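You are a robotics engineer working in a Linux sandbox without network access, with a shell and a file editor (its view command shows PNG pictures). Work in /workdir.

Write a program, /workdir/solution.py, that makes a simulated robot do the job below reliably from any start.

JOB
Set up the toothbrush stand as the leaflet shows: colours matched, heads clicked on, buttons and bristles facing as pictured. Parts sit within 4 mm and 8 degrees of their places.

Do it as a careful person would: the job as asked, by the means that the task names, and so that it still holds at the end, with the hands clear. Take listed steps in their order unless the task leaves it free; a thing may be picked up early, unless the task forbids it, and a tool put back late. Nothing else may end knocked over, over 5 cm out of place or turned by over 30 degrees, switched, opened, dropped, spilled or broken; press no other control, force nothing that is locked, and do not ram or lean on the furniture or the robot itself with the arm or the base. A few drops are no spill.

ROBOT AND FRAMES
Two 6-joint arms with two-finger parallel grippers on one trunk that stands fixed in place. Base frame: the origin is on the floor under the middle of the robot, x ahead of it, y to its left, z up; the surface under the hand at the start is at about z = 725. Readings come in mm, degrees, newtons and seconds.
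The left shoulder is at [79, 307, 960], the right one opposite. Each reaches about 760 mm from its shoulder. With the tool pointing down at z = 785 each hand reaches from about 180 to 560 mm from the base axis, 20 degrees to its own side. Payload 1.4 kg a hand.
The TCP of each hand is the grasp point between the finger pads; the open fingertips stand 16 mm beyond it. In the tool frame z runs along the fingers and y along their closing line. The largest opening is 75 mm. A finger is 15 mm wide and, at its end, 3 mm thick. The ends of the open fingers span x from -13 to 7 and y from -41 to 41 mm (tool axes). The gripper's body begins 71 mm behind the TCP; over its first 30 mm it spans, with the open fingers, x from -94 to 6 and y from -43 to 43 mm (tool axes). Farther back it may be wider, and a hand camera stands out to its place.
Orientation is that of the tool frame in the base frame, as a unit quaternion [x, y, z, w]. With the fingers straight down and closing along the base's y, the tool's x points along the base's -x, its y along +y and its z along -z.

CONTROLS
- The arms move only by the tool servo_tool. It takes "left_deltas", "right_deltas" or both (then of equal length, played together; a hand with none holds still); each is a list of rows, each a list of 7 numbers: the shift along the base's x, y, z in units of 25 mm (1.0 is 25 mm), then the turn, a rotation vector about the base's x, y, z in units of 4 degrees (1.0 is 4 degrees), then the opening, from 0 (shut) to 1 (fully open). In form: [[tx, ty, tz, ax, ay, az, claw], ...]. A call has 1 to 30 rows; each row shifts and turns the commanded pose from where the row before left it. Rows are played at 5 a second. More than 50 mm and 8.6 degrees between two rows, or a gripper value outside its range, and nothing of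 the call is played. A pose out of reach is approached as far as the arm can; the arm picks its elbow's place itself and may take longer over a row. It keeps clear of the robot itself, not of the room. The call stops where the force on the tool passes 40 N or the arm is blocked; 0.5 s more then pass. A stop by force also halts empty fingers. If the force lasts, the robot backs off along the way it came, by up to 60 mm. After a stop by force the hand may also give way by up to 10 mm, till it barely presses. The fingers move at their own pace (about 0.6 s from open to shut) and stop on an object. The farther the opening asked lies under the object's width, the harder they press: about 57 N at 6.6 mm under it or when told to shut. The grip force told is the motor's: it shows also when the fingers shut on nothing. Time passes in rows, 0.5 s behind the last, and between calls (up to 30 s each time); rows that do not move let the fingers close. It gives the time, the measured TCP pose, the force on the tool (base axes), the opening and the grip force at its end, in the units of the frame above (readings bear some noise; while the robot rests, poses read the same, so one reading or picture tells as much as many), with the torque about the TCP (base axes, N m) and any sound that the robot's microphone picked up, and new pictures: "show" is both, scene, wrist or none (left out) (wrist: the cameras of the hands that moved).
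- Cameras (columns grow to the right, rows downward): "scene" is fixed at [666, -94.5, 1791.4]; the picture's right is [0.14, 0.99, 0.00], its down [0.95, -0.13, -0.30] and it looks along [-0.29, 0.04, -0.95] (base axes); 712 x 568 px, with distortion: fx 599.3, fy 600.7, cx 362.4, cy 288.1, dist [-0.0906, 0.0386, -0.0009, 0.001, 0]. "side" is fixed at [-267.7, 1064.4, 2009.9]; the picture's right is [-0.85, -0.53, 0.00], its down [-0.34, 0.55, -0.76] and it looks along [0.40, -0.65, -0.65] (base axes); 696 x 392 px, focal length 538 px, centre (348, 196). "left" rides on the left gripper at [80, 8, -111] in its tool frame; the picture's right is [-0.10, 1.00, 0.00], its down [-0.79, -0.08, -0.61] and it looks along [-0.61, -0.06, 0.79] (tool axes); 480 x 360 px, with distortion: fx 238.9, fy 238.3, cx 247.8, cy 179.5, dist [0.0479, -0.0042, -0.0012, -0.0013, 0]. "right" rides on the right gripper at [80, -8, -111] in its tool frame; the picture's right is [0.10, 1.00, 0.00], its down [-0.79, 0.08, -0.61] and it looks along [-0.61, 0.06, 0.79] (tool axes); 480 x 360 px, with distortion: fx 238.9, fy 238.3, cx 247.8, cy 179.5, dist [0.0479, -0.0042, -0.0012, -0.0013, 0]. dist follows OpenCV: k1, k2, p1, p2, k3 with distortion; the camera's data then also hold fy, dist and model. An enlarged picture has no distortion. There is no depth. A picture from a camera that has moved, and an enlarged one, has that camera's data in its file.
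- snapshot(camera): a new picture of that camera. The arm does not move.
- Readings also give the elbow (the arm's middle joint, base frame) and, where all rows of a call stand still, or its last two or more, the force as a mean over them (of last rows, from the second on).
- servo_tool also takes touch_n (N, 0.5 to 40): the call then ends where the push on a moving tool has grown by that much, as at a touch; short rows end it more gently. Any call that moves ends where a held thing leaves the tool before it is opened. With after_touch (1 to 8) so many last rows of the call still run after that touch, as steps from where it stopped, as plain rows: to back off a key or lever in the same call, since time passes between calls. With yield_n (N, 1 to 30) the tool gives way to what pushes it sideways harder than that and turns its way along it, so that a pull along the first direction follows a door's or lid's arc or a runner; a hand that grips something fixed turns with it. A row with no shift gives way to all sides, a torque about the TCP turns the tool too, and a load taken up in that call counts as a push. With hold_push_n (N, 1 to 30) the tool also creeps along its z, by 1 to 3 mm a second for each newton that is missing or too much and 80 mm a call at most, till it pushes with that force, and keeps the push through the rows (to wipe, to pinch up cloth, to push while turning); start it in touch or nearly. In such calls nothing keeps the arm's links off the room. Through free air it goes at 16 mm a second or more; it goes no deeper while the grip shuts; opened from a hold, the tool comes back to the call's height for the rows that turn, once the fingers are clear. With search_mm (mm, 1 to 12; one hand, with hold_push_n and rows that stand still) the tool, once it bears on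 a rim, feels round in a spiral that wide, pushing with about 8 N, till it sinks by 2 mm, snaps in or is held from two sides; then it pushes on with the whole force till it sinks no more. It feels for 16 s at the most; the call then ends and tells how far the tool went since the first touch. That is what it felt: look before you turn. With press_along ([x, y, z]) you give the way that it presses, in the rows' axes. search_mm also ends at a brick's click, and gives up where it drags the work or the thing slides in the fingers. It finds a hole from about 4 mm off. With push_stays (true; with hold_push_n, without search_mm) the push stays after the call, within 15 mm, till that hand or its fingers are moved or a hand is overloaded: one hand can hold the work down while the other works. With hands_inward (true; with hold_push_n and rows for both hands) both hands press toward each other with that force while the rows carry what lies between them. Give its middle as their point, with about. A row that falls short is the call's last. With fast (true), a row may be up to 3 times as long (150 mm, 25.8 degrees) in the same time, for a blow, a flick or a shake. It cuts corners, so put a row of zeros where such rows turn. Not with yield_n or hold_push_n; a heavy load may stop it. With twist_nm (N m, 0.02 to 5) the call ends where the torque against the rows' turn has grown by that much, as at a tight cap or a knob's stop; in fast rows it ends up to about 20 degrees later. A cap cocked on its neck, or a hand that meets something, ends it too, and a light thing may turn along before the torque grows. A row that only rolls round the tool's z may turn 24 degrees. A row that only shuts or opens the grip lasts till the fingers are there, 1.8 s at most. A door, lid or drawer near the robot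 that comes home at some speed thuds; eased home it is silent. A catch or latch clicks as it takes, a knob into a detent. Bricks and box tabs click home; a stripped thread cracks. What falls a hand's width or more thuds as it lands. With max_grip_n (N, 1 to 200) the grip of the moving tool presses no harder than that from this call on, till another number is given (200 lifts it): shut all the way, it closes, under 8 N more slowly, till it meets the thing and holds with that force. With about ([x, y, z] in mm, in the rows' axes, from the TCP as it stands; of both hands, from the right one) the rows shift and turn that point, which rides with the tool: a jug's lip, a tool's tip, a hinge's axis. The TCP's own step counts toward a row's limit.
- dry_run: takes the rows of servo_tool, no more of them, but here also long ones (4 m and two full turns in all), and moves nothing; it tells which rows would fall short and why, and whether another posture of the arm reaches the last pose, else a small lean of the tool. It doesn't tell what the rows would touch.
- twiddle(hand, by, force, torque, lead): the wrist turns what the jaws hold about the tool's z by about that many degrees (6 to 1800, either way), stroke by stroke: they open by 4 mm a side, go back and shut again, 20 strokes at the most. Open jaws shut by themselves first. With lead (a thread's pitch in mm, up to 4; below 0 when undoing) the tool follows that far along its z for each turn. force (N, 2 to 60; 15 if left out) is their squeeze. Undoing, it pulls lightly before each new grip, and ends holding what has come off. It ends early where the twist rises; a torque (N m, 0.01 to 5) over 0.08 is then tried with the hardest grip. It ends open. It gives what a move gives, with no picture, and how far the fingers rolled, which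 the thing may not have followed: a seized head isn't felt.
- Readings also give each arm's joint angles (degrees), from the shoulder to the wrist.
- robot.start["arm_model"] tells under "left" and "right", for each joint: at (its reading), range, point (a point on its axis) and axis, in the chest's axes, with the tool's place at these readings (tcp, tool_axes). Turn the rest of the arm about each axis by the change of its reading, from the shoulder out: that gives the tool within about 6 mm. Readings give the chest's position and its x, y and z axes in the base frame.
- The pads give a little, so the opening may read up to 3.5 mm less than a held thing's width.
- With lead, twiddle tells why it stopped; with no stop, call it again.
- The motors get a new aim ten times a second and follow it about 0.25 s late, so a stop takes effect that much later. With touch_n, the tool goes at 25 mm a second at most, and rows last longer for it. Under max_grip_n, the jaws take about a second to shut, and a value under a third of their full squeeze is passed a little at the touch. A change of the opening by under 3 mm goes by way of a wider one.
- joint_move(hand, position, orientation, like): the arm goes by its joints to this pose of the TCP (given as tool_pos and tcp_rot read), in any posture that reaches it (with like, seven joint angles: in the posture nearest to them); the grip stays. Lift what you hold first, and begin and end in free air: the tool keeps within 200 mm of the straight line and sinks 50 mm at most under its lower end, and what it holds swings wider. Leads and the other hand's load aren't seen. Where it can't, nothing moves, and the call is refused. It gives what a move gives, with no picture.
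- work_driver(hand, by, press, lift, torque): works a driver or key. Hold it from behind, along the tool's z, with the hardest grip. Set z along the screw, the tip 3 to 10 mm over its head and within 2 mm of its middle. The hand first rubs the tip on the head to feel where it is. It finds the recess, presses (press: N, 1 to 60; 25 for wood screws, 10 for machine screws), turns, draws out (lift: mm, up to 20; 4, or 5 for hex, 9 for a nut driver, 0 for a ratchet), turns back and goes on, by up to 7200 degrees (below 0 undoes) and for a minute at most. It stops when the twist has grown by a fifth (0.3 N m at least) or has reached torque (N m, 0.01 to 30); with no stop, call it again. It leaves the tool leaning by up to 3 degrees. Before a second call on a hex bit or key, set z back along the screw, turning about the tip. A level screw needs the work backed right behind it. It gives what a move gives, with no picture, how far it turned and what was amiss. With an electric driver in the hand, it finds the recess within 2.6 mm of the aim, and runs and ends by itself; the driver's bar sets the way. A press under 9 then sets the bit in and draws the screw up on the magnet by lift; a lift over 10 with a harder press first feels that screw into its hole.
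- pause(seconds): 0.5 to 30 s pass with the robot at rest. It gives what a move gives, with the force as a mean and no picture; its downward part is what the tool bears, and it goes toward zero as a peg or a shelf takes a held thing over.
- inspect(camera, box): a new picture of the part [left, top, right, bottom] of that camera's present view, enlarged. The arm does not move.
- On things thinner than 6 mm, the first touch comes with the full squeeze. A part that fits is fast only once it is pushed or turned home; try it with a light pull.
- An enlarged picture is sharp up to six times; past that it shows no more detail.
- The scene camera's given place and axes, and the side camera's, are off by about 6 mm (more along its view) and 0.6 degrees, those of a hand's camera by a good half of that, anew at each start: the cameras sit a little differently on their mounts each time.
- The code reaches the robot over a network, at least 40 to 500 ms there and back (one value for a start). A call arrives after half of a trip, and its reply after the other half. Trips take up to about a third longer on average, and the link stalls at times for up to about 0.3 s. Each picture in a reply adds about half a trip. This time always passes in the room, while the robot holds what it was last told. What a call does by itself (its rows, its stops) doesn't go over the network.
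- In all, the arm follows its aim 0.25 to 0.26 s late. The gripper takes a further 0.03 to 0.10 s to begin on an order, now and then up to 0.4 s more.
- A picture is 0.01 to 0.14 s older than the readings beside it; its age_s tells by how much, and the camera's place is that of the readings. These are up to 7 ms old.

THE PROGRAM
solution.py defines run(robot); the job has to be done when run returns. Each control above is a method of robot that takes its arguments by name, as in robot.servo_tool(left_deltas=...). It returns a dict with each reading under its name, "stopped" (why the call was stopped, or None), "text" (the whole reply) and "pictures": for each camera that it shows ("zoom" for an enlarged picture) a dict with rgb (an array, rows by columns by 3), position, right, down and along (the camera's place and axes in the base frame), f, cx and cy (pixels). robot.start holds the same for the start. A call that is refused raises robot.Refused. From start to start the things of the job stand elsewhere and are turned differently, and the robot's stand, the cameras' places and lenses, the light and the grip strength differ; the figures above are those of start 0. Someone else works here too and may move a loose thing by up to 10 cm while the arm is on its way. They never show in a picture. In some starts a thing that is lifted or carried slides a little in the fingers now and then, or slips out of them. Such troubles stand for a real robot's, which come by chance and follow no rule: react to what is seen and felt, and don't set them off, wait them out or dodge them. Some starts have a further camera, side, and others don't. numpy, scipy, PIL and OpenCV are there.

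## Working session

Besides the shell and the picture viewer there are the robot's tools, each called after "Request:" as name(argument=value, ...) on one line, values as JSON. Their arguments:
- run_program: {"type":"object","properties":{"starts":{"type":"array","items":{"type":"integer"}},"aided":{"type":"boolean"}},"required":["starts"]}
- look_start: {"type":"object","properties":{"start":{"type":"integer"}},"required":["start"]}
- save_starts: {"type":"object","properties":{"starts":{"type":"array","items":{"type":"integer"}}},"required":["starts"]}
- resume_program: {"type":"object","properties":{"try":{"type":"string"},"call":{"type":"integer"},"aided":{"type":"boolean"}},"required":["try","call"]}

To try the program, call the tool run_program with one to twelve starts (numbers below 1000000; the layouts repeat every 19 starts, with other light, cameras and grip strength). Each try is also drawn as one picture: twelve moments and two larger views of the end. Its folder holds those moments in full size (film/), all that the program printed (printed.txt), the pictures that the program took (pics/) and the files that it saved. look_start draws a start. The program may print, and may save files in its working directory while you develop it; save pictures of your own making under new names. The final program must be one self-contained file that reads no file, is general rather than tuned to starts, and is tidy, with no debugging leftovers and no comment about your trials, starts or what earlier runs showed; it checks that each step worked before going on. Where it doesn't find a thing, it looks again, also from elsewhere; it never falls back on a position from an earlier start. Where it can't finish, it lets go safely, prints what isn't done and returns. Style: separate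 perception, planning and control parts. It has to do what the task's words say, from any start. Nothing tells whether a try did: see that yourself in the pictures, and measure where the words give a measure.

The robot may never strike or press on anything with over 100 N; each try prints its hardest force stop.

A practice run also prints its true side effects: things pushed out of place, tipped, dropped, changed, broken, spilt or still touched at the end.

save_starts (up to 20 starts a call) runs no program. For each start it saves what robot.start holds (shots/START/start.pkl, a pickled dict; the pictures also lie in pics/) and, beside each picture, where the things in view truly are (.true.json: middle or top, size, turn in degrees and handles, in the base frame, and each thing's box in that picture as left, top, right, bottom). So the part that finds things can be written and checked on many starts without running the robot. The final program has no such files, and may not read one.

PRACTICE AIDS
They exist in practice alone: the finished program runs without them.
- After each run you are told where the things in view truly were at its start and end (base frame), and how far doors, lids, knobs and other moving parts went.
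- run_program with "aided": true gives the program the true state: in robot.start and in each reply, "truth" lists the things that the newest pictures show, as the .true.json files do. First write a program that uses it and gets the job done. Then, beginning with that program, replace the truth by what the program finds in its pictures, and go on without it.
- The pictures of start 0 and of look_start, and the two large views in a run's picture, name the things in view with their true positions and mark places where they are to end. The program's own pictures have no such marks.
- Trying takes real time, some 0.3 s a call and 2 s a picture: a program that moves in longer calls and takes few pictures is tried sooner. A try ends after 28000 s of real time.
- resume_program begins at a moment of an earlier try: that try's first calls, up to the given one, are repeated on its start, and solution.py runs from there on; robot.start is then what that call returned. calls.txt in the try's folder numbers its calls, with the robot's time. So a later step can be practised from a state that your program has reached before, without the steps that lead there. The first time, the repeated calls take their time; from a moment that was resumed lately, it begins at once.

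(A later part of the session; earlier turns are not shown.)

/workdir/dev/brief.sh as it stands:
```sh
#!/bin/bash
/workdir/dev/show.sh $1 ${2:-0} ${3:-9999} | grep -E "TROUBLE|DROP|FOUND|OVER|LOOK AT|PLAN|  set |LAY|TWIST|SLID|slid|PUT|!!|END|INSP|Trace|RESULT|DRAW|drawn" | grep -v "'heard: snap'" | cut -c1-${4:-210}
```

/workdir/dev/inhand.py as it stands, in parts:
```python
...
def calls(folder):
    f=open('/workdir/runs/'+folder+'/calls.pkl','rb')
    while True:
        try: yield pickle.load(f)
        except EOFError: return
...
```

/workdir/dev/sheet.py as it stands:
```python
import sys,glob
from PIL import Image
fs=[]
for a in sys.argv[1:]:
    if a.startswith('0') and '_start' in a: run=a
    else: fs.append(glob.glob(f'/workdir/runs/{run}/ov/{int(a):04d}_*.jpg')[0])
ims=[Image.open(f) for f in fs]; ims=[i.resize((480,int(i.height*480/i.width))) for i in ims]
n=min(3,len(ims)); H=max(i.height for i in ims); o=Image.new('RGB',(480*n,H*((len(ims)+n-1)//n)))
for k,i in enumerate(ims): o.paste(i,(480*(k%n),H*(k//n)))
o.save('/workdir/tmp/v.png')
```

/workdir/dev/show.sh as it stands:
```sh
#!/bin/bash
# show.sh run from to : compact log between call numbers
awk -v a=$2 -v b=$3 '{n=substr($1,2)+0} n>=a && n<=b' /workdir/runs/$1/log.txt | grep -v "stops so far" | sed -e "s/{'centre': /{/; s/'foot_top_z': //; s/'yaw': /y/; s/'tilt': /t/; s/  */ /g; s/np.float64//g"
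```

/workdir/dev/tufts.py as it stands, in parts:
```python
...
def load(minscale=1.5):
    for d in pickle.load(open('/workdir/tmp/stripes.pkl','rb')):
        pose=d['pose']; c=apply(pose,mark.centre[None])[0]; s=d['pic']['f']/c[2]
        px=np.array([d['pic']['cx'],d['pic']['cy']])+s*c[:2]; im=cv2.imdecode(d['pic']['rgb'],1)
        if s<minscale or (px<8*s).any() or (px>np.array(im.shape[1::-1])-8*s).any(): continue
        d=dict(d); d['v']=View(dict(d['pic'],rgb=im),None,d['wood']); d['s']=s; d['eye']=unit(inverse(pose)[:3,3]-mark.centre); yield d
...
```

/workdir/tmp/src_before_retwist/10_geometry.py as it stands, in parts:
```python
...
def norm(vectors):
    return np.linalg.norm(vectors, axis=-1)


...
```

```bash
cd /workdir; dev/brief.sh 022_start130 0 9999 200 | head -90
```

```text
[13 33s] SLIDES job 100.7 [ 588. -14. -178.] [(array([514., -38., -93.]), (14.0), ['dispenser'])] 7s
[13 33s] PLAN dispenser 3.5 left hd-24 t30 at[594. 70. 786.] 5s 
[38 114s] PUT dispenser rel [-0.6 -2.6 -0. ] rot [-0.2 -0.1 -0.2] sd [1.9 2.1 0.2] 3.0 {[609.0, 220.0, 783.0], y-83.0, t0, [725.0, 841.0]}
[38 114s] SLIDE right hd160 t30 at[50. -1. 40.] [514. -38. -93.]
[61 165s] slid to [521. -46. -97.] {[527.0, -46.0, 755.0], y-97.0, t0, [725.0, 785.0]}
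[61 165s] PLAN green handle 0.0 left hd-38 t20 at[401. 173. 820.] 2s 
[93 238s] PUT green handle rel [ 0.1 0.2 -0.1] rot [-0.3 0.1 0.3] sd [0.2 0.3 0.4] 0.8 {[541.0, 70.0, 811.0], y-97.0, t0, [737.0, 885.0]}
[94 238s] PLAN orange handle 0.3 left hd-31 t30 at[483. 274. 839.] 1s 
[122 309s] PUT orange handle rel [-0.4 0.1 0.2] rot [-0.3 0. -0.4] sd [0.2 0.3 0.4] 0.8 {[534.0, 16.0, 811.0], y-98.0, t0, [737.0, 885.0]}
[123 309s] PLAN purple handle 0.4 left hd-49 t30 at[441. 224. 840.] 2s 
[156 384s] PUT purple handle rel [0.1 0.3 0.4] rot [-0.6 0.2 0.4] sd [0.2 0.3 0.4] 0.8 {[528.0, -39.0, 811.0], y-97.0, t0, [737.0, 885.0]}
[157 384s] PLAN green ring 1.5 left hd-48 t30 at[380. -75. 743.] 1s 
[204 466s] PUT green ring rel [-0.4 0. -0.1] rot [ 0.1 -0.1 2.1] sd [0.3 0.3 0.3] 4.5 {[541.0, 70.0, 863.0], y-161.0, t0, [859.0, 867.0]}
[205 466s] PLAN orange ring 1.5 right hd2 t30 at[ 574. -311. 743.] 1s 
[262 568s] PUT orange ring rel [ 0.1 -0.3 -0. ] rot [-0.1 0. -1.1] sd [0.4 0.2 0.3] 4.7 {[535.0, 16.0, 863.0], y-49.0, t0, [859.0, 867.0]}
[263 568s] PLAN purple ring 1.6 right hd48 t30 at[362. -3. 743.] 1s 
[307 637s] PUT purple ring rel [-0.1 -0.2 -0.3] rot [-0.1 -0. 1.9] sd [0.3 0.3 0.3] 4.7 {[528.0, -39.0, 863.0], y-31.0, t0, [859.0, 867.0]}
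[308 637s] PLAN first head 2.1 right hd-9 t50 at[ 517. -248. 756.] 1s 
[333 705s] TROUBLE in align : the work has shifted
[347 743s] TROUBLE in align : the work has shifted
[360 776s] TROUBLE in align : the work has shifted
[374 812s] TROUBLE in align : the work has shifted
[380 835s] !! stopped in row 13 (right hand): the arm was blocked; the commanded pose is now the measured one ['stopped in row 13 (right hand): the arm was blocked; the commanded pose is now the measu
[380 835s] TROUBLE in move : stopped in row 13 (right hand): the arm was blocked; the commanded pose is now the measured one
[385 848s] TROUBLE in move : stopped in row 6 (right hand): the arm was blocked; the commanded pose is now the measured one
[388 856s] !! stopped in row 7 (right hand): the arm was blocked; the commanded pose is now the measured one ['stopped in row 7 (right hand): the arm was blocked; the commanded pose is now the measure
[388 856s] TROUBLE in approach : stopped in row 7 (right hand): the arm was blocked; the commanded pose is now the measured one
[391 864s] !! stopped in row 7 (right hand): the arm was blocked; the commanded pose is now the measured one ['stopped in row 7 (right hand): the arm was blocked; the commanded pose is now the measure
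[391 864s] TROUBLE in approach : stopped in row 7 (right hand): the arm was blocked; the commanded pose is now the measured one
[396 876s] !! stopped in row 6 (right hand): the arm was blocked; the commanded pose is now the measured one ['stopped in row 6 (right hand): the arm was blocked; the commanded pose is now the measure
[396 876s] TROUBLE in move : stopped in row 6 (right hand): the arm was blocked; the commanded pose is now the measured one
[401 888s] !! stopped in row 7 (right hand): the arm was blocked; the commanded pose is now the measured one ['stopped in row 7 (right hand): the arm was blocked; the commanded pose is now the measure
[401 888s] TROUBLE in move : stopped in row 7 (right hand): the arm was blocked; the commanded pose is now the measured one
[404 897s] !! stopped in row 7 (right hand): the arm was blocked; the commanded pose is now the measured one ['stopped in row 7 (right hand): the arm was blocked; the commanded pose is now the measure
[404 897s] TROUBLE in approach : stopped in row 7 (right hand): the arm was blocked; the commanded pose is now the measured one
[407 904s] !! stopped in row 15 (right hand): the force on the tool changed by as much as was asked; the commanded pose now lies on the row's line, as far along as the tool got ["stopped in row 15 (ri
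[409 909s] !! ['heard: thud']
[415 922s] LOOK AT green handle [ 0.08 -0.77 0.63] [527. 75. 817.] lean5 y-82 LOST sd 10.2 {[534.0, 16.0, 811.0], y-98.0, t0, [737.0, 885.0]}
[418 935s] LOOK AT green handle [ 0.77 -0.37 0.52] [527. 75. 817.] lean5 y-82 LOST sd 10.2 {[534.0, 16.0, 811.0], y-98.0, t0, [737.0, 885.0]}
[423 958s] OVER green handle [384. 66. 738.] lean91 y135 unfaced {[396.0, 73.0, 736.0], y-43.0, t92, [715.0, 757.0]}
[428 973s] LOOK AT green handle [0.79 0.6 0.08] [386. 81. 740.] lean94 y132 unfaced sd 3.9 {[396.0, 73.0, 736.0], y-43.0, t92, [715.0, 757.0]}
[428 973s] FOUND green handle [386. 81. 740.] lean94 y132 unfaced {[396.0, 73.0, 736.0], y-43.0, t92, [715.0, 757.0]}
[431 983s] LOOK AT green ring [-0. -1. -0.08] [426. 114. 742.] lean92 y-46 LOST sd 11.1 {[434.0, 110.0, 734.0], y135.0, t90, [725.0, 743.0]}
[434 993s] LOOK AT green ring [ 0.3 -0.7 -0.64] [420. 106. 736.] lean90 y-45 sd 11.1 {[434.0, 110.0, 734.0], y135.0, t90, [725.0, 743.0]}
[434 993s] FOUND green ring [420. 106. 736.] lean90 y-45 {[434.0, 110.0, 734.0], y135.0, t90, [725.0, 743.0]}
[434 993s] PLAN third head 0.8 right hd0 t30 at[ 500. -352. 758.] 0s 
[479 1080s] PUT third head rel [ 0. -0.1 -0.3] rot [ 0. 0.2 -2.4] sd [0.2 0.4 0.4] 2.6 {[525.0, -39.0, 903.0], y-100.0, t1, [867.0, 938.0]}
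[483 1088s] LOOK AT third head [-0.11 -0.88 0.47] [517. -41. 903.] lean1 y-100 sd 1.5 {[525.0, -39.0, 903.0], y-100.0, t1, [867.0, 938.0]}
[483 1088s] PLAN dispenser 1.9 left hd-10 t60 at[598. 220. 800.] 1s 
[521 1170s] PUT dispenser rel [ 0. -0.2 0.9] rot [0.8 0.6 2. ] sd [0.2 0.2 0.2] 3.3 {[521.0, -93.0, 795.0], y-59.0, t0, [737.0, 853.0]}
[522 1170s] PLAN beaker 0.1 right hd-29 t20 at[ 400. -472. 800.] 1s 
[561 1257s] PUT beaker rel [-0.8 -0.5 0.8] rot [-0.7 -1. 1.6] sd [0.3 0.2 0.4] 2.8 {[514.0, -158.0, 775.0], y43.0, t0, [737.0, 813.0]}
[568 1282s] INSPECT ['green handle', 'green ring', 'first head', 'second head']
[568 1282s] PLAN green handle 2.5 left hd44 t-31 at[410. 93. 743.] 1s [388. 72. 736.] lean91 y134 unfaced
[608 1359s] PUT green handle rel [-0.3 -0.2 1.3] rot [-0.1 -0.2 0.7] sd [0.3 0.3 0.3] 3.8 {[541.0, 71.0, 811.0], y-136.0, t0, [737.0, 885.0]}
[612 1375s] LOOK AT green handle [ 0.01 -0.95 0.31] [531. 68. 812.] lean0 y-135 sd 0.8 {[542.0, 69.0, 811.0], y-135.0, t1, [737.0, 886.0]}
[612 1375s] TWIST green handle 0.5 left by 38.6 hd-35 t20 at[531. 68. 847.] {[542.0, 69.0, 811.0], y-135.0, t1, [737.0, 886.0]}
[621 1396s] TROUBLE in align : the work has shifted
[623 1400s] PLAN green handle 1.2 left hd-55 t50 at[531. 70. 828.] 2s 
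[655 1470s] TROUBLE in insert : the stand is not where it was
[661 1483s] LOOK AT beaker [-0.16 0.79 0.6 ] [ 495. -169. 776.] lean1 y127 sd 4.2 {[506.0, -165.0, 775.0], y53.0, t0, [737.0, 813.0]}
[661 1483s] FOUND beaker [ 495. -169. 776.] lean1 y127 {[506.0, -165.0, 775.0], y53.0, t0, [737.0, 813.0]}
[661 1483s] LOOK AT green ring None [532. 69. 895.] lean3 y44 LOST sd 6.6 {[543.0, 67.0, 897.0], y143.0, t2, [893.0, 901.0]}
[661 1483s] LOOK AT green ring None [532. 69. 895.] lean3 y44 LOST sd 6.6 {[543.0, 67.0, 897.0], y143.0, t2, [893.0, 901.0]}
[662 1518s] TROUBLE in way : no free way for the left arm
[664 1536s] LOOK AT green ring None [533. 69. 896.] lean3 y44 LOST sd 6.6 {[544.0, 67.0, 899.0], y143.0, t2, [894.0, 903.0]}
[665 1561s] TROUBLE in way : no free way for the left arm
[667 1586s] LOOK AT green ring None [533. 69. 896.] lean3 y44 LOST sd 6.6 {[544.0, 67.0, 900.0], y143.0, t2, [895.0, 904.0]}
[668 1617s] TROUBLE in way : no free way for the left arm
[670 1645s] LOOK AT green ring None [533. 69. 897.] lean4 y44 LOST sd 6.6 {[544.0, 67.0, 900.0], y144.0, t2, [896.0, 905.0]}
[671 1674s] TROUBLE in way : no free way for the left arm
[686 1749s] PUT green handle rel [ 1.6 0.6 -0. ] rot [-0. -0.1 -0. ] sd [1.8 1.7 0.2] 0.8 {[565.0, 180.0, 799.0], y-91.0, t0, [725.0, 873.0]}
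[689 1756s] LOOK AT green ring [0.1 0.8 0.6] [532. 67. 897.] lean4 y44 LOST sd 6.6 {[496.0, 10.0, 863.0], y-37.0, t0, [859.0, 867.0]}
[724 1767s] OVER green ring [532. 67. 897.] lean4 y44 LOST {[496.0, 10.0, 863.0], y-37.0, t0, [859.0, 867.0]}
[741 1843s] LOOK AT green ring [-0.7 0.5 0.52] [532. 67. 897.] lean4 y44 LOST sd 6.6 {[496.0, 10.0, 863.0], y-37.0, t0, [859.0, 867.0]}
[776 1855s] OVER green ring [532. 67. 897.] lean4 y44 LOST {[496.0, 10.0, 863.0], y-37.0, t0, [859.0, 867.0]}
[780 1905s] LOOK AT green ring [-0.81 -0.28 0.51] [515. 75. 898.] lean4 y44 sd 7.6 {[496.0, 10.0, 863.0], y-37.0, t0, [859.0, 867.0]}
[780 1905s] FOUND green ring [515. 75. 898.] lean4 y44 {[496.0, 10.0, 863.0], y-37.0, t0, [859.0, 867.0]}
[783 1915s] LOOK AT first head [-0.1 -0.6 -0.79] [451. 135. 733.] lean92 y-45 LOST unfaced sd 11.7 {[562.0, 179.0, 891.0], y-72.0, t1, [856.0, 927.0]}
[818 1931s] OVER first head [451. 135. 733.] lean92 y-45 LOST unfaced {[562.0, 179.0, 891.0], y-72.0, t1, [856.0, 927.0]}
[828 2007s] Traceback (most recent call last):
[828 2007s] END cpu 773
```

```bash
cd /workdir; dev/show.sh 022_start130 308 382 | cut -c1-230 | sed -n '14,100p'
```

```text
[320 666s] set 0.4 ('green handle', 'hd-6 t50 at[528. 73. 889.]', 0) 0s
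[324 685s] see right disp:29/1.00/1
[326 688s] see right disp:81/1.00/1 grring:33/0.85/8w orhand:10/1.00/1w - puhand:9/1.00/0 - orring:31/0.94/1 puring:20/1.00/0
[327 688s] see right z 
[330 701s] see left stan:159/0.96/3 disp:108/1.00/3 grhand:87/0.94/50 orhand:52/0.88/0 puhand:43/0.91/0 sehead:21/0.90/0 thhead:14/1.00/5 - grring:18/0.83/10 - fihead:4/1.00/2 - orring:14/0.93/0 - puring:12/1.00/0 -
[330 701s] second view ['left'] ['hd-40 t40 at[580. 271. 928.]']
[331 705s] move rel [-1.1 7.2 46.3] rot [ 2.8 0.9 -0.7] sd [3.6 2.9 2.3] 7.8 push -0.0 F [0.7, 0.1, 6.0] 
[332 705s] see left z puhand:53/0.85/0 orhand:33/1.00/0 sehead:85/0.96/2 thhead:67/0.91/2 grhand:9/0.00/0 - grring:62/0.89/3w fihead:29/0.83/1 orring:45/0.82/3w - puring:42/0.76/6
[333 705s] see right z grring:58/0.95/3 grhand:11/0.82/34 - orring:22/0.95/3
[333 705s] TROUBLE in align : the work has shifted
[334 710s] move rel [ 2.3 -1.8 47.8] rot [-0.1 0.7 0.9] sd [1.6 1.2 0.7] 6.8 push -0.0 F [-1.6, -0.8, 1.7] 
[334 710s] Trouble: the work has shifted.
[336 712s] see scene stan:186/0.96/5w beak:120/1.00/0 rack:88/0.98/1 disp:69/0.84/0 puhand:73/0.96/0 orhand:49/0.94/1 grhand:40/0.90/4 hold:72/0.96/0 thhead:70/0.83/0 sehead:65/0.86/0 puring:12/1.00/0 - grring:11/0.55/1 - fihead:1
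[336 712s] set 0.4 ('green handle', 'hd3 t49 at[531. 78. 890.]', 0) 0s
[339 722s] see right disp:120/0.99/7 grhand:19/1.00/0 - orhand:14/1.00/1 - orring:36/0.92/2 grring:32/0.81/11w puring:14/0.93/1 -
[341 728s] see right disp:114/0.99/3 grhand:14/1.00/18 - orhand:12/1.00/6 - orring:33/0.97/2 grring:32/0.84/2w
[342 728s] see right z 
[344 739s] see left stan:168/0.96/4 disp:166/0.99/4 grhand:81/0.94/14 beak:46/1.00/6 orhand:44/0.86/14 rack:33/0.97/0 puhand:26/0.85/0 sehead:22/0.86/1 thhead:22/0.86/0 grring:14/1.00/1 -
[344 739s] second view ['left'] ['hd-57 t41 at[491. 233. 904.]']
[345 743s] move rel [-1.6 5.9 44.9] rot [ 1.6 1.4 -0.2] sd [1.5 2.3 2. ] 6.7 push -0.0 F [-1.9, -2.0, 5.0] 
[346 743s] see left z puhand:36/0.89/1 orhand:27/0.96/0 grhand:11/0.00/0 - grring:46/0.87/9w orring:18/0.89/0 -
[347 743s] see right z grhand:13/1.00/1w - grring:51/0.82/3 orhand:9/1.00/0 - orring:31/0.94/0 fihead:6/0.00/1 -
[347 743s] TROUBLE in align : the work has shifted
[348 747s] move rel [ 1.8 0.4 45.7] rot [-0.3 -0. -1. ] sd [1.4 2.3 2. ] 6.4 push -0.0 F [-0.1, -0.3, 2.3] 
[348 747s] Trouble: the work has shifted.
[350 748s] see scene stan:184/0.97/3 beak:120/1.00/0 rack:88/0.98/1 puhand:73/0.96/1 disp:71/0.85/0 orhand:49/0.94/0 grhand:45/0.80/4 hold:72/0.97/0 thhead:70/0.84/0 sehead:65/0.85/0 puring:12/0.92/0 - fihead:1/1.00/0 - orring:10/
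[350 748s] set 0.3 ('green handle', 'hd3 t49 at[532. 79. 889.]', 0) 0s
[352 757s] see right disp:141/0.98/2 grhand:30/0.67/18 orhand:13/1.00/3 - orring:34/0.97/3 fihead:1/1.00/4 - grring:31/0.81/1w
[354 761s] see right disp:139/0.99/2 grhand:19/1.00/0w - orhand:8/0.62/37 - orring:22/0.77/16w - grring:29/0.76/3w - puring:13/0.46/1 -
[355 761s] see right z fihead:9/0.67/3 -
[357 772s] see left disp:160/0.97/1 stan:128/0.96/34 grhand:80/0.85/4w orhand:74/0.82/0w puhand:44/0.80/1 hold:49/1.00/5 sehead:14/1.00/0 - grring:12/1.00/13w - orring:11/0.64/0 - puring:9/0.89/0 -
[357 772s] second view ['left'] ['hd-60 t31 at[413. 238. 892.]']
[358 776s] move rel [-2.9 3.8 42.8] rot [1.4 0.8 0.1] sd [4. 4.4 3. ] 10.2 push -0.0 F [-0.3, 0.0, 5.5] 
[359 776s] see left z puhand:78/1.00/1 orhand:51/1.00/0 grhand:21/0.81/9 grring:47/0.83/8 orring:35/0.94/0 puring:30/0.97/0
[360 776s] see right z grhand:21/0.57/6w - orhand:18/1.00/0 - grring:53/0.68/2w - orring:40/0.97/1 fihead:7/0.43/2 -
[360 776s] TROUBLE in align : the work has shifted
[361 780s] move rel [ 9.7 3.6 42.9] rot [-3. 2.5 -3.9] sd [2.2 3.7 2.8] 9.4 push -0.0 F [0.7, 0.5, 1.6] 
[361 780s] Trouble: the work has shifted.
[363 781s] see scene stan:182/0.97/5 beak:120/1.00/0 rack:88/0.98/1 puhand:73/0.96/0 disp:60/0.88/0 grhand:49/0.80/2w orhand:49/0.94/2 hold:72/0.96/0 thhead:70/0.86/0 sehead:64/0.86/0 puring:12/1.00/0 - fihead:3/1.00/2 - orring:10
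[363 781s] set 0.2 ('green handle', 'hd8 t51 at[525. 76. 890.]', 0) 0s
[365 790s] see right disp:135/0.99/1 grhand:34/0.65/37 - orhand:19/0.95/1 - puhand:12/0.92/1 - orring:34/0.94/0 grring:27/0.70/2w MISS puring:26/0.85/0
[367 795s] see right disp:137/1.00/1 grhand:26/0.73/6 orhand:13/1.00/0 - orring:36/0.94/0 grring:27/0.81/7w - puring:11/1.00/0 -
[368 795s] see right z fihead:14/0.50/7 -
[371 808s] see left stan:167/0.95/5 disp:148/0.98/1 grhand:84/0.94/5 orhand:51/0.90/0 puhand:45/0.93/0 fihead:9/1.00/18 - grring:18/0.83/9w - orring:16/0.81/0 - puring:14/0.86/0 -
[371 808s] second view ['left'] ['hd-33 t28 at[547. 295. 900.]']
[372 812s] move rel [-3.6 5.9 42.8] rot [2.2 1.2 0. ] sd [1.9 3.7 3.4] 9.1 push -0.0 F [0.5, 0.1, 5.9] 
[373 812s] see left z puhand:62/0.82/0 orhand:32/1.00/0 grhand:21/1.00/2w - grring:54/0.96/51 fihead:123/0.98/10w orring:45/0.96/0 puring:38/0.89/0 rack:8/1.00/5 - sehead:17/1.00/1 -
[374 812s] see right z grhand:16/0.94/1w MISS fihead:27/1.00/3 grring:40/0.97/2
[374 812s] TROUBLE in align : the work has shifted
[375 818s] move rel [ 3.3 -12. 10.7] rot [-2.2 -0.5 1.3] sd [2. 1. 0.7] 14.7 push -0.0 F [0.4, 0.4, -1.9] 
[375 818s] Trouble: the work has shifted.
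[377 819s] see scene stan:184/0.97/1 beak:120/1.00/0 rack:88/0.98/0 puhand:73/0.96/0 disp:67/0.81/0 grhand:59/0.88/12w orhand:50/0.90/1 hold:72/0.97/0 thhead:70/0.84/0 sehead:65/0.86/0 fihead:9/0.89/2 - puring:12/1.00/0 - orring:1
[377 819s] set 3.3 (None, 'hd41 t50 at[372. -2. 786.]', -50) 2s
[379 829s] see right disp:126/0.95/14 grhand:54/0.22/18w - orhand:28/0.89/1 fihead:33/0.73/0w - puhand:6/1.00/0 - orring:24/0.92/0 grring:16/0.00/0 - puring:14/0.93/1 -
[380 835s] !! stopped in row 13 (right hand): the arm was blocked; the commanded pose is now the measured one ['stopped in row 13 (right hand): the arm was blocked; the commanded pose is now the measured one']
[380 835s] TROUBLE in move : stopped in row 13 (right hand): the arm was blocked; the commanded pose is now the measured one
[380 835s] Trouble: stopped in row 13 (right hand): the arm was blocked; the commanded pose is now the measured one.
[382 836s] see scene stan:185/0.96/1 beak:120/1.00/0 rack:88/0.98/0 puhand:73/0.96/1 grhand:53/0.13/7 MISS disp:59/0.90/0 orhand:49/0.90/1 hold:72/0.97/0 thhead:70/0.87/0 sehead:65/0.82/0 fihead:30/0.93/3 puring:12/1.00/0 - orring
[382 836s] set 3.3 (None, 'hd43 t49 at[372. -2. 787.]', -50) 3s
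```

```bash
cd /workdir; dev/show.sh 022_start130 308 321 | cut -c1-230; ls runs/022_start130/ov | sed -n '/03[123]/p' | tr '\n' ' '; python3 dev/sheet.py 022_start130 317 320 327 330 332 333
```

```text
[308 637s] see scene stan:185/0.95/1 beak:120/1.00/0 rack:83/0.98/1 puhand:73/0.96/2 disp:70/0.86/0 orhand:49/0.96/0 grhand:40/0.88/0 hold:72/0.97/0 thhead:70/0.83/0 fihead:65/0.88/0 sehead:65/0.89/0 puring:12/0.92/0 - grring:10/0
[308 637s] PLAN first head 2.1 right hd-9 t50 at[ 517. -248. 756.] 1s 
[310 649s] see right stan:172/0.81/5 puhand:57/1.00/0 sehead:114/0.92/1 fihead:109/0.83/3 rack:22/0.95/5 thhead:25/1.00/0 puring:26/1.00/1
[312 654s] see right rack:80/1.00/4 stan:59/0.76/1w thhead:72/0.85/0w sehead:68/0.81/0 fihead:41/1.00/0
[313 654s] see right z sehead:143/0.94/4 fihead:103/0.95/2 rack:24/1.00/2 stan:12/0.92/2 -
[313 654s] aligned [ 1. -0.9 -0.7] [-0. -0. 0.6] 
[315 658s] see right z sehead:74/0.96/0 rack:24/1.00/1 fihead:56/1.00/0 stan:11/0.91/4 -
[315 658s] aligned [-0.5 0.9 -0.5] [-0. -0.2 0.4] 
[317 661s] see right z sehead:57/1.00/0 rack:23/1.00/1 fihead:36/1.00/0 stan:11/0.82/6 -
[317 661s] aligned [-0.8 0.5 0.6] [-0.1 -0.1 0.5] 
[318 664s] gripped first head w 12.8 in hand [-0.5 -0.2 0.8]
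[320 666s] see right z sehead:64/0.86/1 fihead:36/0.97/0
[320 666s] lifted hd90 t50 at[ 0. -6. 21.] plan hd90 t50 at[-0. -6. 22.] {[526.0, -250.0, 795.0], y-99.0, t0, [760.0, 831.0]}
[320 666s] set 0.4 ('green handle', 'hd-6 t50 at[528. 73. 889.]', 0) 0s
0031_left.jpg 0310_right.jpg 0312_right.jpg 0313_right.jpg 0315_right.jpg 0317_right.jpg 0320_right.jpg 0324_right.jpg 0326_right.jpg 0327_right.jpg 0330_left.jpg 0332_left.jpg 0333_right.jpg 0336_scene.jpg 0339_right.jpg 
```

View /workdir/tmp/v.png

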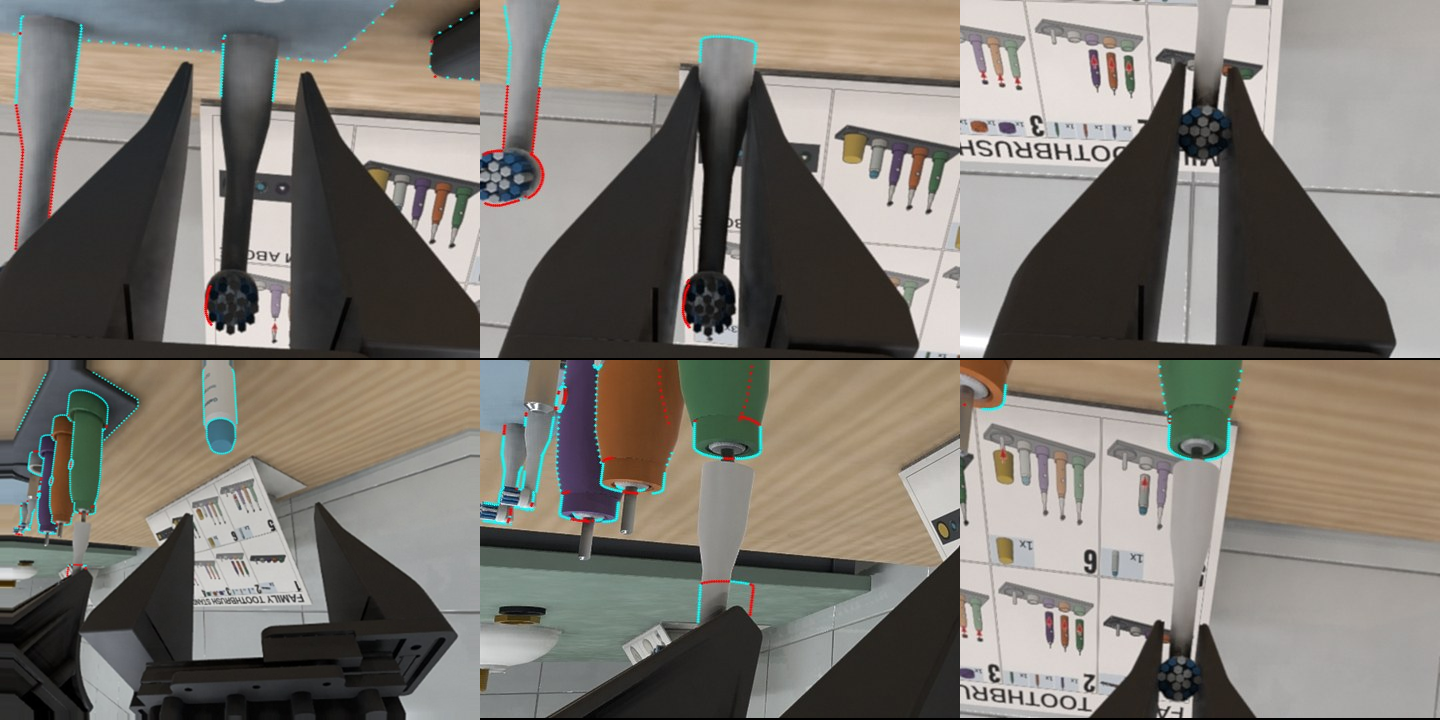

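```bash
cd /workdir; cat > tmp/e7.py <<'EOF'
import sys,pickle,numpy as np
f=open(f'/workdir/runs/{sys.argv[1]}/calls.pkl','rb'); a,b=int(sys.argv[2]),int(sys.argv[3]); hand=sys.argv[4]; key=sys.argv[5]
n=-1
while True:
    try: name,k,r=pickle.load(f)
    except EOFError: break
    n+=1
    if n<a: continue
    if n>b: break
    T=r.get('truth') or []
    T=T['things'] if isinstance(T,dict) else T
    p=r.get(hand+'_tool_pos')
    if p is not None: last=np.array(p)
    c=sorted([t for t in T if key in t['name']],key=lambda t:np.linalg.norm(t['centre']-last))[:1]
    print(n,name,len(k.get(hand+'_deltas',[])),p,r.get(hand+'_width'),r.get(hand+'_force'),[(t['centre'],t['yaw'],t['tilt']) for t in c],[l for l in r['text'].split('\n') if 'heard' in l])
EOF
python3 tmp/e7.py 022_start130 317 334 right 'brush head' | cut -c1-200
```

```text
Traceback (most recent call last):
  File "/workdir/tmp/e7.py", line 14, in <module>
    c=sorted([t for t in T if key in t['name']],key=lambda t:np.linalg.norm(t['centre']-last))[:1]
      ~~~~~~^^^^^^^^^^^^^^^^^^^^^^^^^^^^^^^^^^^^^^^^^^^^^^^^^^^^^^^^^^^^^^^^^^^^^^^^^^^^^^^^^^
  File "/workdir/tmp/e7.py", line 14, in <lambda>
    c=sorted([t for t in T if key in t['name']],key=lambda t:np.linalg.norm(t['centre']-last))[:1]
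                                                                                        ^^^^
NameError: name 'last' is not defined. Did you mean: 'list'?
```

```bash
cd /workdir; dev/brief.sh 022_start120 0 9999 220 | sed -n '1,60p'
```

```text
[19 32s] OVER purple ring [ 218. -368. 737.] lean0 y0 {[229.0, -366.0, 737.0], y147.0, t0, [733.0, 741.0]}
[19 32s] FOUND purple ring [ 218. -368. 737.] lean0 y0 {[229.0, -366.0, 737.0], y147.0, t0, [733.0, 741.0]}
[19 32s] SLIDES job 19.8 [455. -72. -88.] [(array([ 463., -171., -81.]), (12.2), [])] 6s
[19 32s] SLIDE right hd140 t10 at[-7. -0. 40.] [ 463. -171. -81.]
[43 111s] slid to [ 464. -156. -79.] {[475.0, -155.0, 755.0], y-79.0, t0, [725.0, 785.0]}
[43 111s] PLAN green handle 0.1 left hd-55 t20 at[308. 147. 840.] 3s 
[75 176s] PUT green handle rel [ 0.1 -0.1 -1.2] rot [-0.1 0.1 -0.2] sd [0.2 0.3 0.5] 0.9 {[453.0, -39.0, 811.0], y-79.0, t0, [737.0, 885.0]}
[76 176s] PLAN orange handle 0.5 left hd-46 t30 at[381. 254. 840.] 1s 
[112 246s] PUT orange handle rel [-0.3 0.1 -0.7] rot [-0.3 0. -0.4] sd [0.2 0.3 0.4] 0.9 {[463.0, -93.0, 811.0], y-79.0, t0, [737.0, 885.0]}
[113 246s] PLAN purple handle 0.4 right hd35 t30 at[345. 200. 840.] 1s 
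[147 322s] PUT purple handle rel [-0.2 -0.5 -0.2] rot [ 0.1 -0.6 -0.3] sd [0.3 0.2 0.4] 4.7 {[473.0, -147.0, 811.0], y-80.0, t0, [737.0, 885.0]}
[152 339s] LOOK AT purple handle [-0.03 -0.97 0.25] [ 461. -148. 812.] lean0 y-80 sd 0.8 {[473.0, -147.0, 811.0], y-80.0, t0, [737.0, 885.0]}
[152 339s] PLAN green ring 1.3 right hd1 t20 at[ 388. -275. 743.] 1s 
[187 402s] PUT green ring rel [ 0. -0.2 0. ] rot [-0.1 -0. 0.3] sd [0.3 0.2 0.4] 4.9 {[453.0, -39.0, 863.0], y-87.0, t0, [859.0, 867.0]}
[188 402s] PLAN orange ring 1.3 right hd70 t20 at[363. -54. 744.] 2s 
[231 484s] PUT orange ring rel [-0.2 0.1 0.3] rot [ 0. -0. -0.2] sd [0.2 0.3 0.4] 4.5 {[463.0, -92.0, 863.0], y-84.0, t0, [859.0, 867.0]}
[232 484s] PLAN purple ring 1.6 right hd-80 t10 at[ 217. -368. 751.] 1s 
[247 522s] TROUBLE in grasp : the fingers did not close well on the purple ring
[248 522s] PLAN purple ring 1.7 right hd61 t20 at[ 216. -369. 752.] 1s 
[251 545s] TROUBLE in approach : the work has moved
[257 570s] LOOK AT purple ring [-0.14 0.08 0.99] [ 202. -305. 729.] lean0 y1 sd 4.6 {[214.0, -302.0, 729.0], y84.0, t0, [725.0, 733.0]}
[257 570s] FOUND purple ring [ 202. -305. 729.] lean0 y1 {[214.0, -302.0, 729.0], y84.0, t0, [725.0, 733.0]}
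[257 570s] PLAN purple ring inf left hd1 t-90 at[ 217. -304. 733.] 1s 
[257 570s] DRAW inf left [[-1.0, 0.03, -0.01, 202.99], [0.03, 0.94, -0.34, -299.81], [-0.0, -0.34, -0.94, 745.17]]
[258 570s] PLAN purple ring inf left hd1 t-90 at[ 217. -304. 733.] 1s 
[258 570s] DRAW inf left [[-1.0, 0.03, -0.01, 202.98], [0.03, 0.94, -0.34, -299.82], [-0.0, -0.34, -0.94, 745.17]]
[259 570s] PLAN purple ring inf left hd1 t-90 at[ 217. -304. 733.] 1s 
[259 570s] DRAW inf left [[-1.0, 0.03, -0.01, 202.97], [0.03, 0.94, -0.34, -299.83], [-0.0, -0.34, -0.94, 745.17]]
[260 570s] PLAN purple ring inf left hd1 t-90 at[ 217. -304. 733.] 1s 
[260 570s] DRAW inf left [[-1.0, 0.03, -0.01, 202.96], [0.03, 0.94, -0.34, -299.85], [-0.0, -0.34, -0.94, 745.17]]
[261 570s] PLAN first head 0.8 right hd-17 t10 at[ 301. -292. 757.] 1s 
[308 665s] PUT first head rel [-0. -0.1 -0.3] rot [-0.1 -0.1 0.1] sd [0.2 0.3 0.5] 1.9 {[450.0, -40.0, 903.0], y-79.0, t0, [867.0, 938.0]}
[309 665s] PLAN second head 0.8 right hd-16 t10 at[ 288. -341. 757.] 1s 
[352 758s] PUT second head rel [-0. -0.1 -0.1] rot [-0.1 -0.1 -0.1] sd [0.2 0.3 0.5] 1.9 {[460.0, -93.0, 903.0], y-79.0, t0, [867.0, 938.0]}
[353 758s] PLAN third head 1.0 right hd-36 t10 at[ 274. -390. 757.] 1s 
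[399 850s] PUT third head rel [-0. -0.1 -0.2] rot [ 0. 0.1 -0.8] sd [0.2 0.3 0.5] 1.9 {[470.0, -148.0, 903.0], y-80.0, t0, [867.0, 938.0]}
[400 850s] PLAN dispenser 1.1 right hd48 t50 at[486. 224. 802.] 2s 
[419 904s] !! stopped in row 10 (right hand): the held thing left the tool; the commanded pose is now the measured one ['stopped in row 10 (right hand): the held thing left the tool; the commanded pose is now the measure
[419 904s] TROUBLE in approach : stopped in row 10 (right hand): the held thing left the tool; the commanded pose is now the measured one
[426 921s] LOOK AT dispenser [ 0.44 0.62 -0.64] [532. 270. 737.] lean92 y132 sd 2.8 {[547.0, 267.0, 738.0], y-46.0, t91, [717.0, 758.0]}
[426 921s] FOUND dispenser [532. 270. 737.] lean92 y132 {[547.0, 267.0, 738.0], y-46.0, t91, [717.0, 758.0]}
[426 921s] PLAN dispenser 21.0 left hd42 t8 at[553. 288. 744.] 33s [532. 269. 737.] lean92 y132
[441 982s] LAY -1.5 hd-120 t10 at[317. -25. 745.] 4s
[454 1036s] PUT dispenser rel [-0.6 0.9 1.3] rot [ 2.1 0.3 -3.1] sd [1.5 1. 1.5] 3.6 {[342.0, -1.0, 738.0], y152.0, t91, [717.0, 758.0]}
[455 1036s] PLAN dispenser 3.4 right hd60 t52 at[328. -2. 741.] 2s [329. -1. 737.] lean92 y-30
[484 1126s] PUT dispenser rel [-0. -0.1 0.4] rot [ 0.2 0.3 -1.1] sd [0.3 0.4 0.7] 4.8 {[483.0, -200.0, 795.0], y-48.0, t0, [737.0, 853.0]}
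[485 1126s] PLAN beaker 0.1 right hd-18 t10 at[ 506. -420. 800.] 1s 
[516 1180s] PUT beaker rel [-0.5 0.4 0.3] rot [ 0.1 -1.1 -0.1] sd [0.3 0.2 0.5] 2.4 {[495.0, -264.0, 775.0], y-120.0, t0, [737.0, 813.0]}
[523 1203s] INSPECT ['purple ring']
[527 1217s] LOOK AT green handle [ 0.03 -0.88 0.48] [440. -39. 812.] lean0 y-79 sd 0.8 {[453.0, -39.0, 811.0], y-79.0, t0, [737.0, 885.0]}
[530 1228s] LOOK AT orange handle [ 0.03 -0.9 0.44] [451. -93. 812.] lean0 y-79 sd 0.8 {[463.0, -93.0, 811.0], y-79.0, t0, [737.0, 885.0]}
[533 1239s] LOOK AT first head [-0.06 -0.83 0.56] [440. -39. 903.] lean0 y-79 sd 1.7 {[450.0, -39.0, 903.0], y-79.0, t0, [867.0, 938.0]}
[536 1247s] LOOK AT second head [ 0.04 -0.8 0.6 ] [451. -93. 903.] lean0 y-79 sd 1.6 {[460.0, -93.0, 903.0], y-79.0, t0, [867.0, 938.0]}
[539 1254s] LOOK AT third head [-0.06 -0.8 0.6 ] [ 461. -147. 902.] lean0 y-80 sd 1.5 {[470.0, -148.0, 903.0], y-80.0, t0, [867.0, 938.0]}
[540 1262s] END cpu 447
```

```bash
cd /workdir; sed -i 's/^n=-1/n=-1; last=np.zeros(3)/' tmp/e7.py; python3 tmp/e7.py 022_start130 318 334 right 'brush head' | cut -c1-200; dev/show.sh 022_start120 232 251 | cut -c1-200; python3 tmp/e7.py 022_start120 236 251 right 'ring' | cut -c1-200;  ls runs/022_start120/ov | sed -n '/02[345]/p' | tr '\n' ' '
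```

```text
318 servo_tool 1 [526.1, -250.4, 751.5] 12.8 [-0.2, 0.6, -0.8] [([525.0, -250.0, 769.0], -100.0, 0)] []
319 servo_tool 8 [526.3, -249.7, 778.0] 12.8 [-0.3, 0.7, -0.5] [([526.0, -250.0, 795.0], -99.0, 0)] []
320 inspect 0 None None None [([526.0, -250.0, 795.0], -99.0, 0)] []
321 servo_tool 0 [526.5, -250.2, 778.3] 12.8 [0.5, -0.2, -0.6] [([526.0, -250.0, 795.0], -100.0, 0)] []
322 servo_tool 30 [581.7, -16.7, 937.6] 10.6 [-1.1, -1.2, -1.1] [([581.0, -16.0, 912.0], -99.0, 4)] []
323 servo_tool 12 [534.5, 67.8, 976.8] 10.6 [-0.2, -0.8, 0.1] [([534.0, 70.0, 950.0], -99.0, 4)] []
324 snapshot 0 None None None [([534.0, 70.0, 950.0], -99.0, 4)] []
325 servo_tool 5 [544.4, 73.6, 946.0] 10.6 [-2.7, -3.3, 2.4] [([543.0, 76.0, 921.0], -99.0, 4)] []
326 snapshot 0 None None None [([543.0, 76.0, 921.0], -99.0, 4)] []
327 inspect 0 None None None [([543.0, 76.0, 921.0], -99.0, 4)] []
328 servo_tool 0 [542.0, 71.9, 942.6] 10.6 [-0.9, -0.1, 1.1] [([541.0, 74.0, 917.0], -99.0, 3)] []
329 servo_tool 0 [542.0, 71.9, 942.4] 10.6 [-0.4, -0.5, 1.1] [([541.0, 74.0, 917.0], -99.0, 3)] []
330 snapshot 0 None None None [([541.0, 74.0, 917.0], -99.0, 3)] []
331 servo_tool 8 [548.7, 78.3, 934.4] 10.6 [0.7, 0.1, 6.0] [([547.0, 80.0, 910.0], -93.0, 2)] []
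332 inspect 0 None None None [([547.0, 80.0, 910.0], -93.0, 2)] []
333 inspect 0 None None None [([547.0, 80.0, 910.0], -93.0, 2)] []
334 servo_tool 8 [544.7, 75.6, 935.2] 10.6 [-1.6, -0.8, 1.7] [([542.0, 77.0, 910.0], -92.0, 2)] []
[232 484s] see scene stan:193/0.88/1 rack:108/0.99/1 beak:81/0.91/0 disp:66/0.94/1 puhand:51/0.92/5 orhand:21/0.95/1 grhand:14/0.71/0 - fihead:37/0.76/0w sehead:40/0.80/0 thhead:40/0.88/0 hold:31/1.00
[232 484s] PLAN purple ring 1.6 right hd-80 t10 at[ 217. -368. 751.] 1s 
[237 506s] see right beak:97/0.99/1 rack:65/0.98/1 fihead:71/0.86/2 sehead:69/0.81/1w thhead:66/0.77/1w puring:35/0.94/1 stan:10/1.00/4 -
[239 511s] see right rack:54/0.98/1 sehead:110/0.86/1 beak:31/1.00/0 thhead:79/0.90/1 fihead:77/0.96/2 puring:39/0.90/1
[240 511s] see right z rack:42/0.93/3 puring:120/1.00/1
[240 511s] aligned [ 1. -1.1 0.1] [ 0.1 -0.2 -0.1] 
[242 514s] see right z rack:41/0.90/0 puring:120/0.95/2
[242 514s] aligned [ 0.5 -0.8 0.6] [ 0. -0.2 -0. ] 
[244 516s] see right z rack:38/0.74/1 - puring:120/0.93/1
[244 516s] aligned [-0.6 -0.6 0.4] [ 0. -0.3 -0. ] 
[247 522s] TROUBLE in grasp : the fingers did not close well on the purple ring
[247 522s] Trouble: the fingers did not close well on the purple ring.
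[248 522s] see scene stan:192/0.81/0 rack:79/0.96/3w beak:81/0.93/0 disp:72/0.94/0 puhand:52/0.83/2 hold:79/0.99/1 grhand:21/0.86/0 orhand:21/0.95/1 fihead:30/0.87/5w sehead:40/0.88/1 thhead:39/0.97/0
[248 522s] PLAN purple ring 1.7 right hd61 t20 at[ 216. -369. 752.] 1s 
[248 522s] way right 52 10.1s
[251 545s] see right stan:100/0.95/1 rack:91/1.00/1 beak:72/1.00/0 thhead:79/0.80/0w sehead:57/0.98/2 grhand:15/0.93/0 - disp:11/0.91/0 - puring:28/0.00/0 MISS fihead:25/0.64/1
[251 545s] TROUBLE in approach : the work has moved
[251 545s] Trouble: the work has moved.
236 servo_tool 1 [265.5, -352.0, 852.9] 31.4 [0.8, 0.1, -1.4] [([229.0, -366.0, 737.0], 147.0, 0)] []
237 snapshot 0 None None None [([229.0, -366.0, 737.0], 147.0, 0)] []
238 servo_tool 14 [227.2, -363.7, 796.1] 31.4 [-0.4, 0.9, 0.7] [([229.0, -366.0, 737.0], 147.0, 0)] []
239 snapshot 0 None None None [([229.0, -366.0, 737.0], 147.0, 0)] []
240 inspect 0 None None None [([229.0, -366.0, 737.0], 147.0, 0)] []
241 servo_tool 6 [228.5, -370.6, 759.3] 31.4 [-0.5, 0.1, 0.6] [([229.0, -366.0, 737.0], 147.0, 0)] []
242 inspect 0 None None None [([229.0, -366.0, 737.0], 147.0, 0)] []
243 servo_tool 5 [229.4, -372.1, 751.9] 31.4 [-1.0, 0.2, 0.3] [([229.0, -366.0, 737.0], 147.0, 0)] []
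244 inspect 0 None None None [([229.0, -366.0, 737.0], 147.0, 0)] []
245 servo_tool 1 [230.8, -372.6, 751.7] 7.0 [0.3, -0.3, 0.1] [([214.0, -302.0, 729.0], 84.0, 0)] []
246 servo_tool 1 [229.1, -371.9, 751.6] 31.8 [0.7, 0.2, -0.1] [([214.0, -302.0, 729.0], 84.0, 0)] []
247 servo_tool 7 [229.5, -364.6, 796.9] 31.8 [-0.2, -1.4, 0.2] [([214.0, -302.0, 729.0], 84.0, 0)] []
248 snapshot 0 None None None [([214.0, -302.0, 729.0], 84.0, 0)] []
249 servo_tool 30 [324.4, -482.8, 918.0] 31.8 [0.0, -0.1, 0.6] [([214.0, -302.0, 729.0], 84.0, 0)] []
250 servo_tool 15 [217.5, -396.7, 861.5] 31.8 [0.7, 0.3, -0.1] [([214.0, -302.0, 729.0], 84.0, 0)] []
251 snapshot 0 None None None [([214.0, -302.0, 729.0], 84.0, 0)] []
0024_right.jpg 0025_right.jpg 0230_right.jpg 0231_right.jpg 0232_scene.jpg 0237_right.jpg 0239_right.jpg 0240_right.jpg 0242_right.jpg 0244_right.jpg 0248_scene.jpg 0251_right.jpg 0252_scene.jpg 0253_scene.jpg 0256_right.jpg 0257_right.jpg 0258_scene.jpg 0259_scene.jpg 
```

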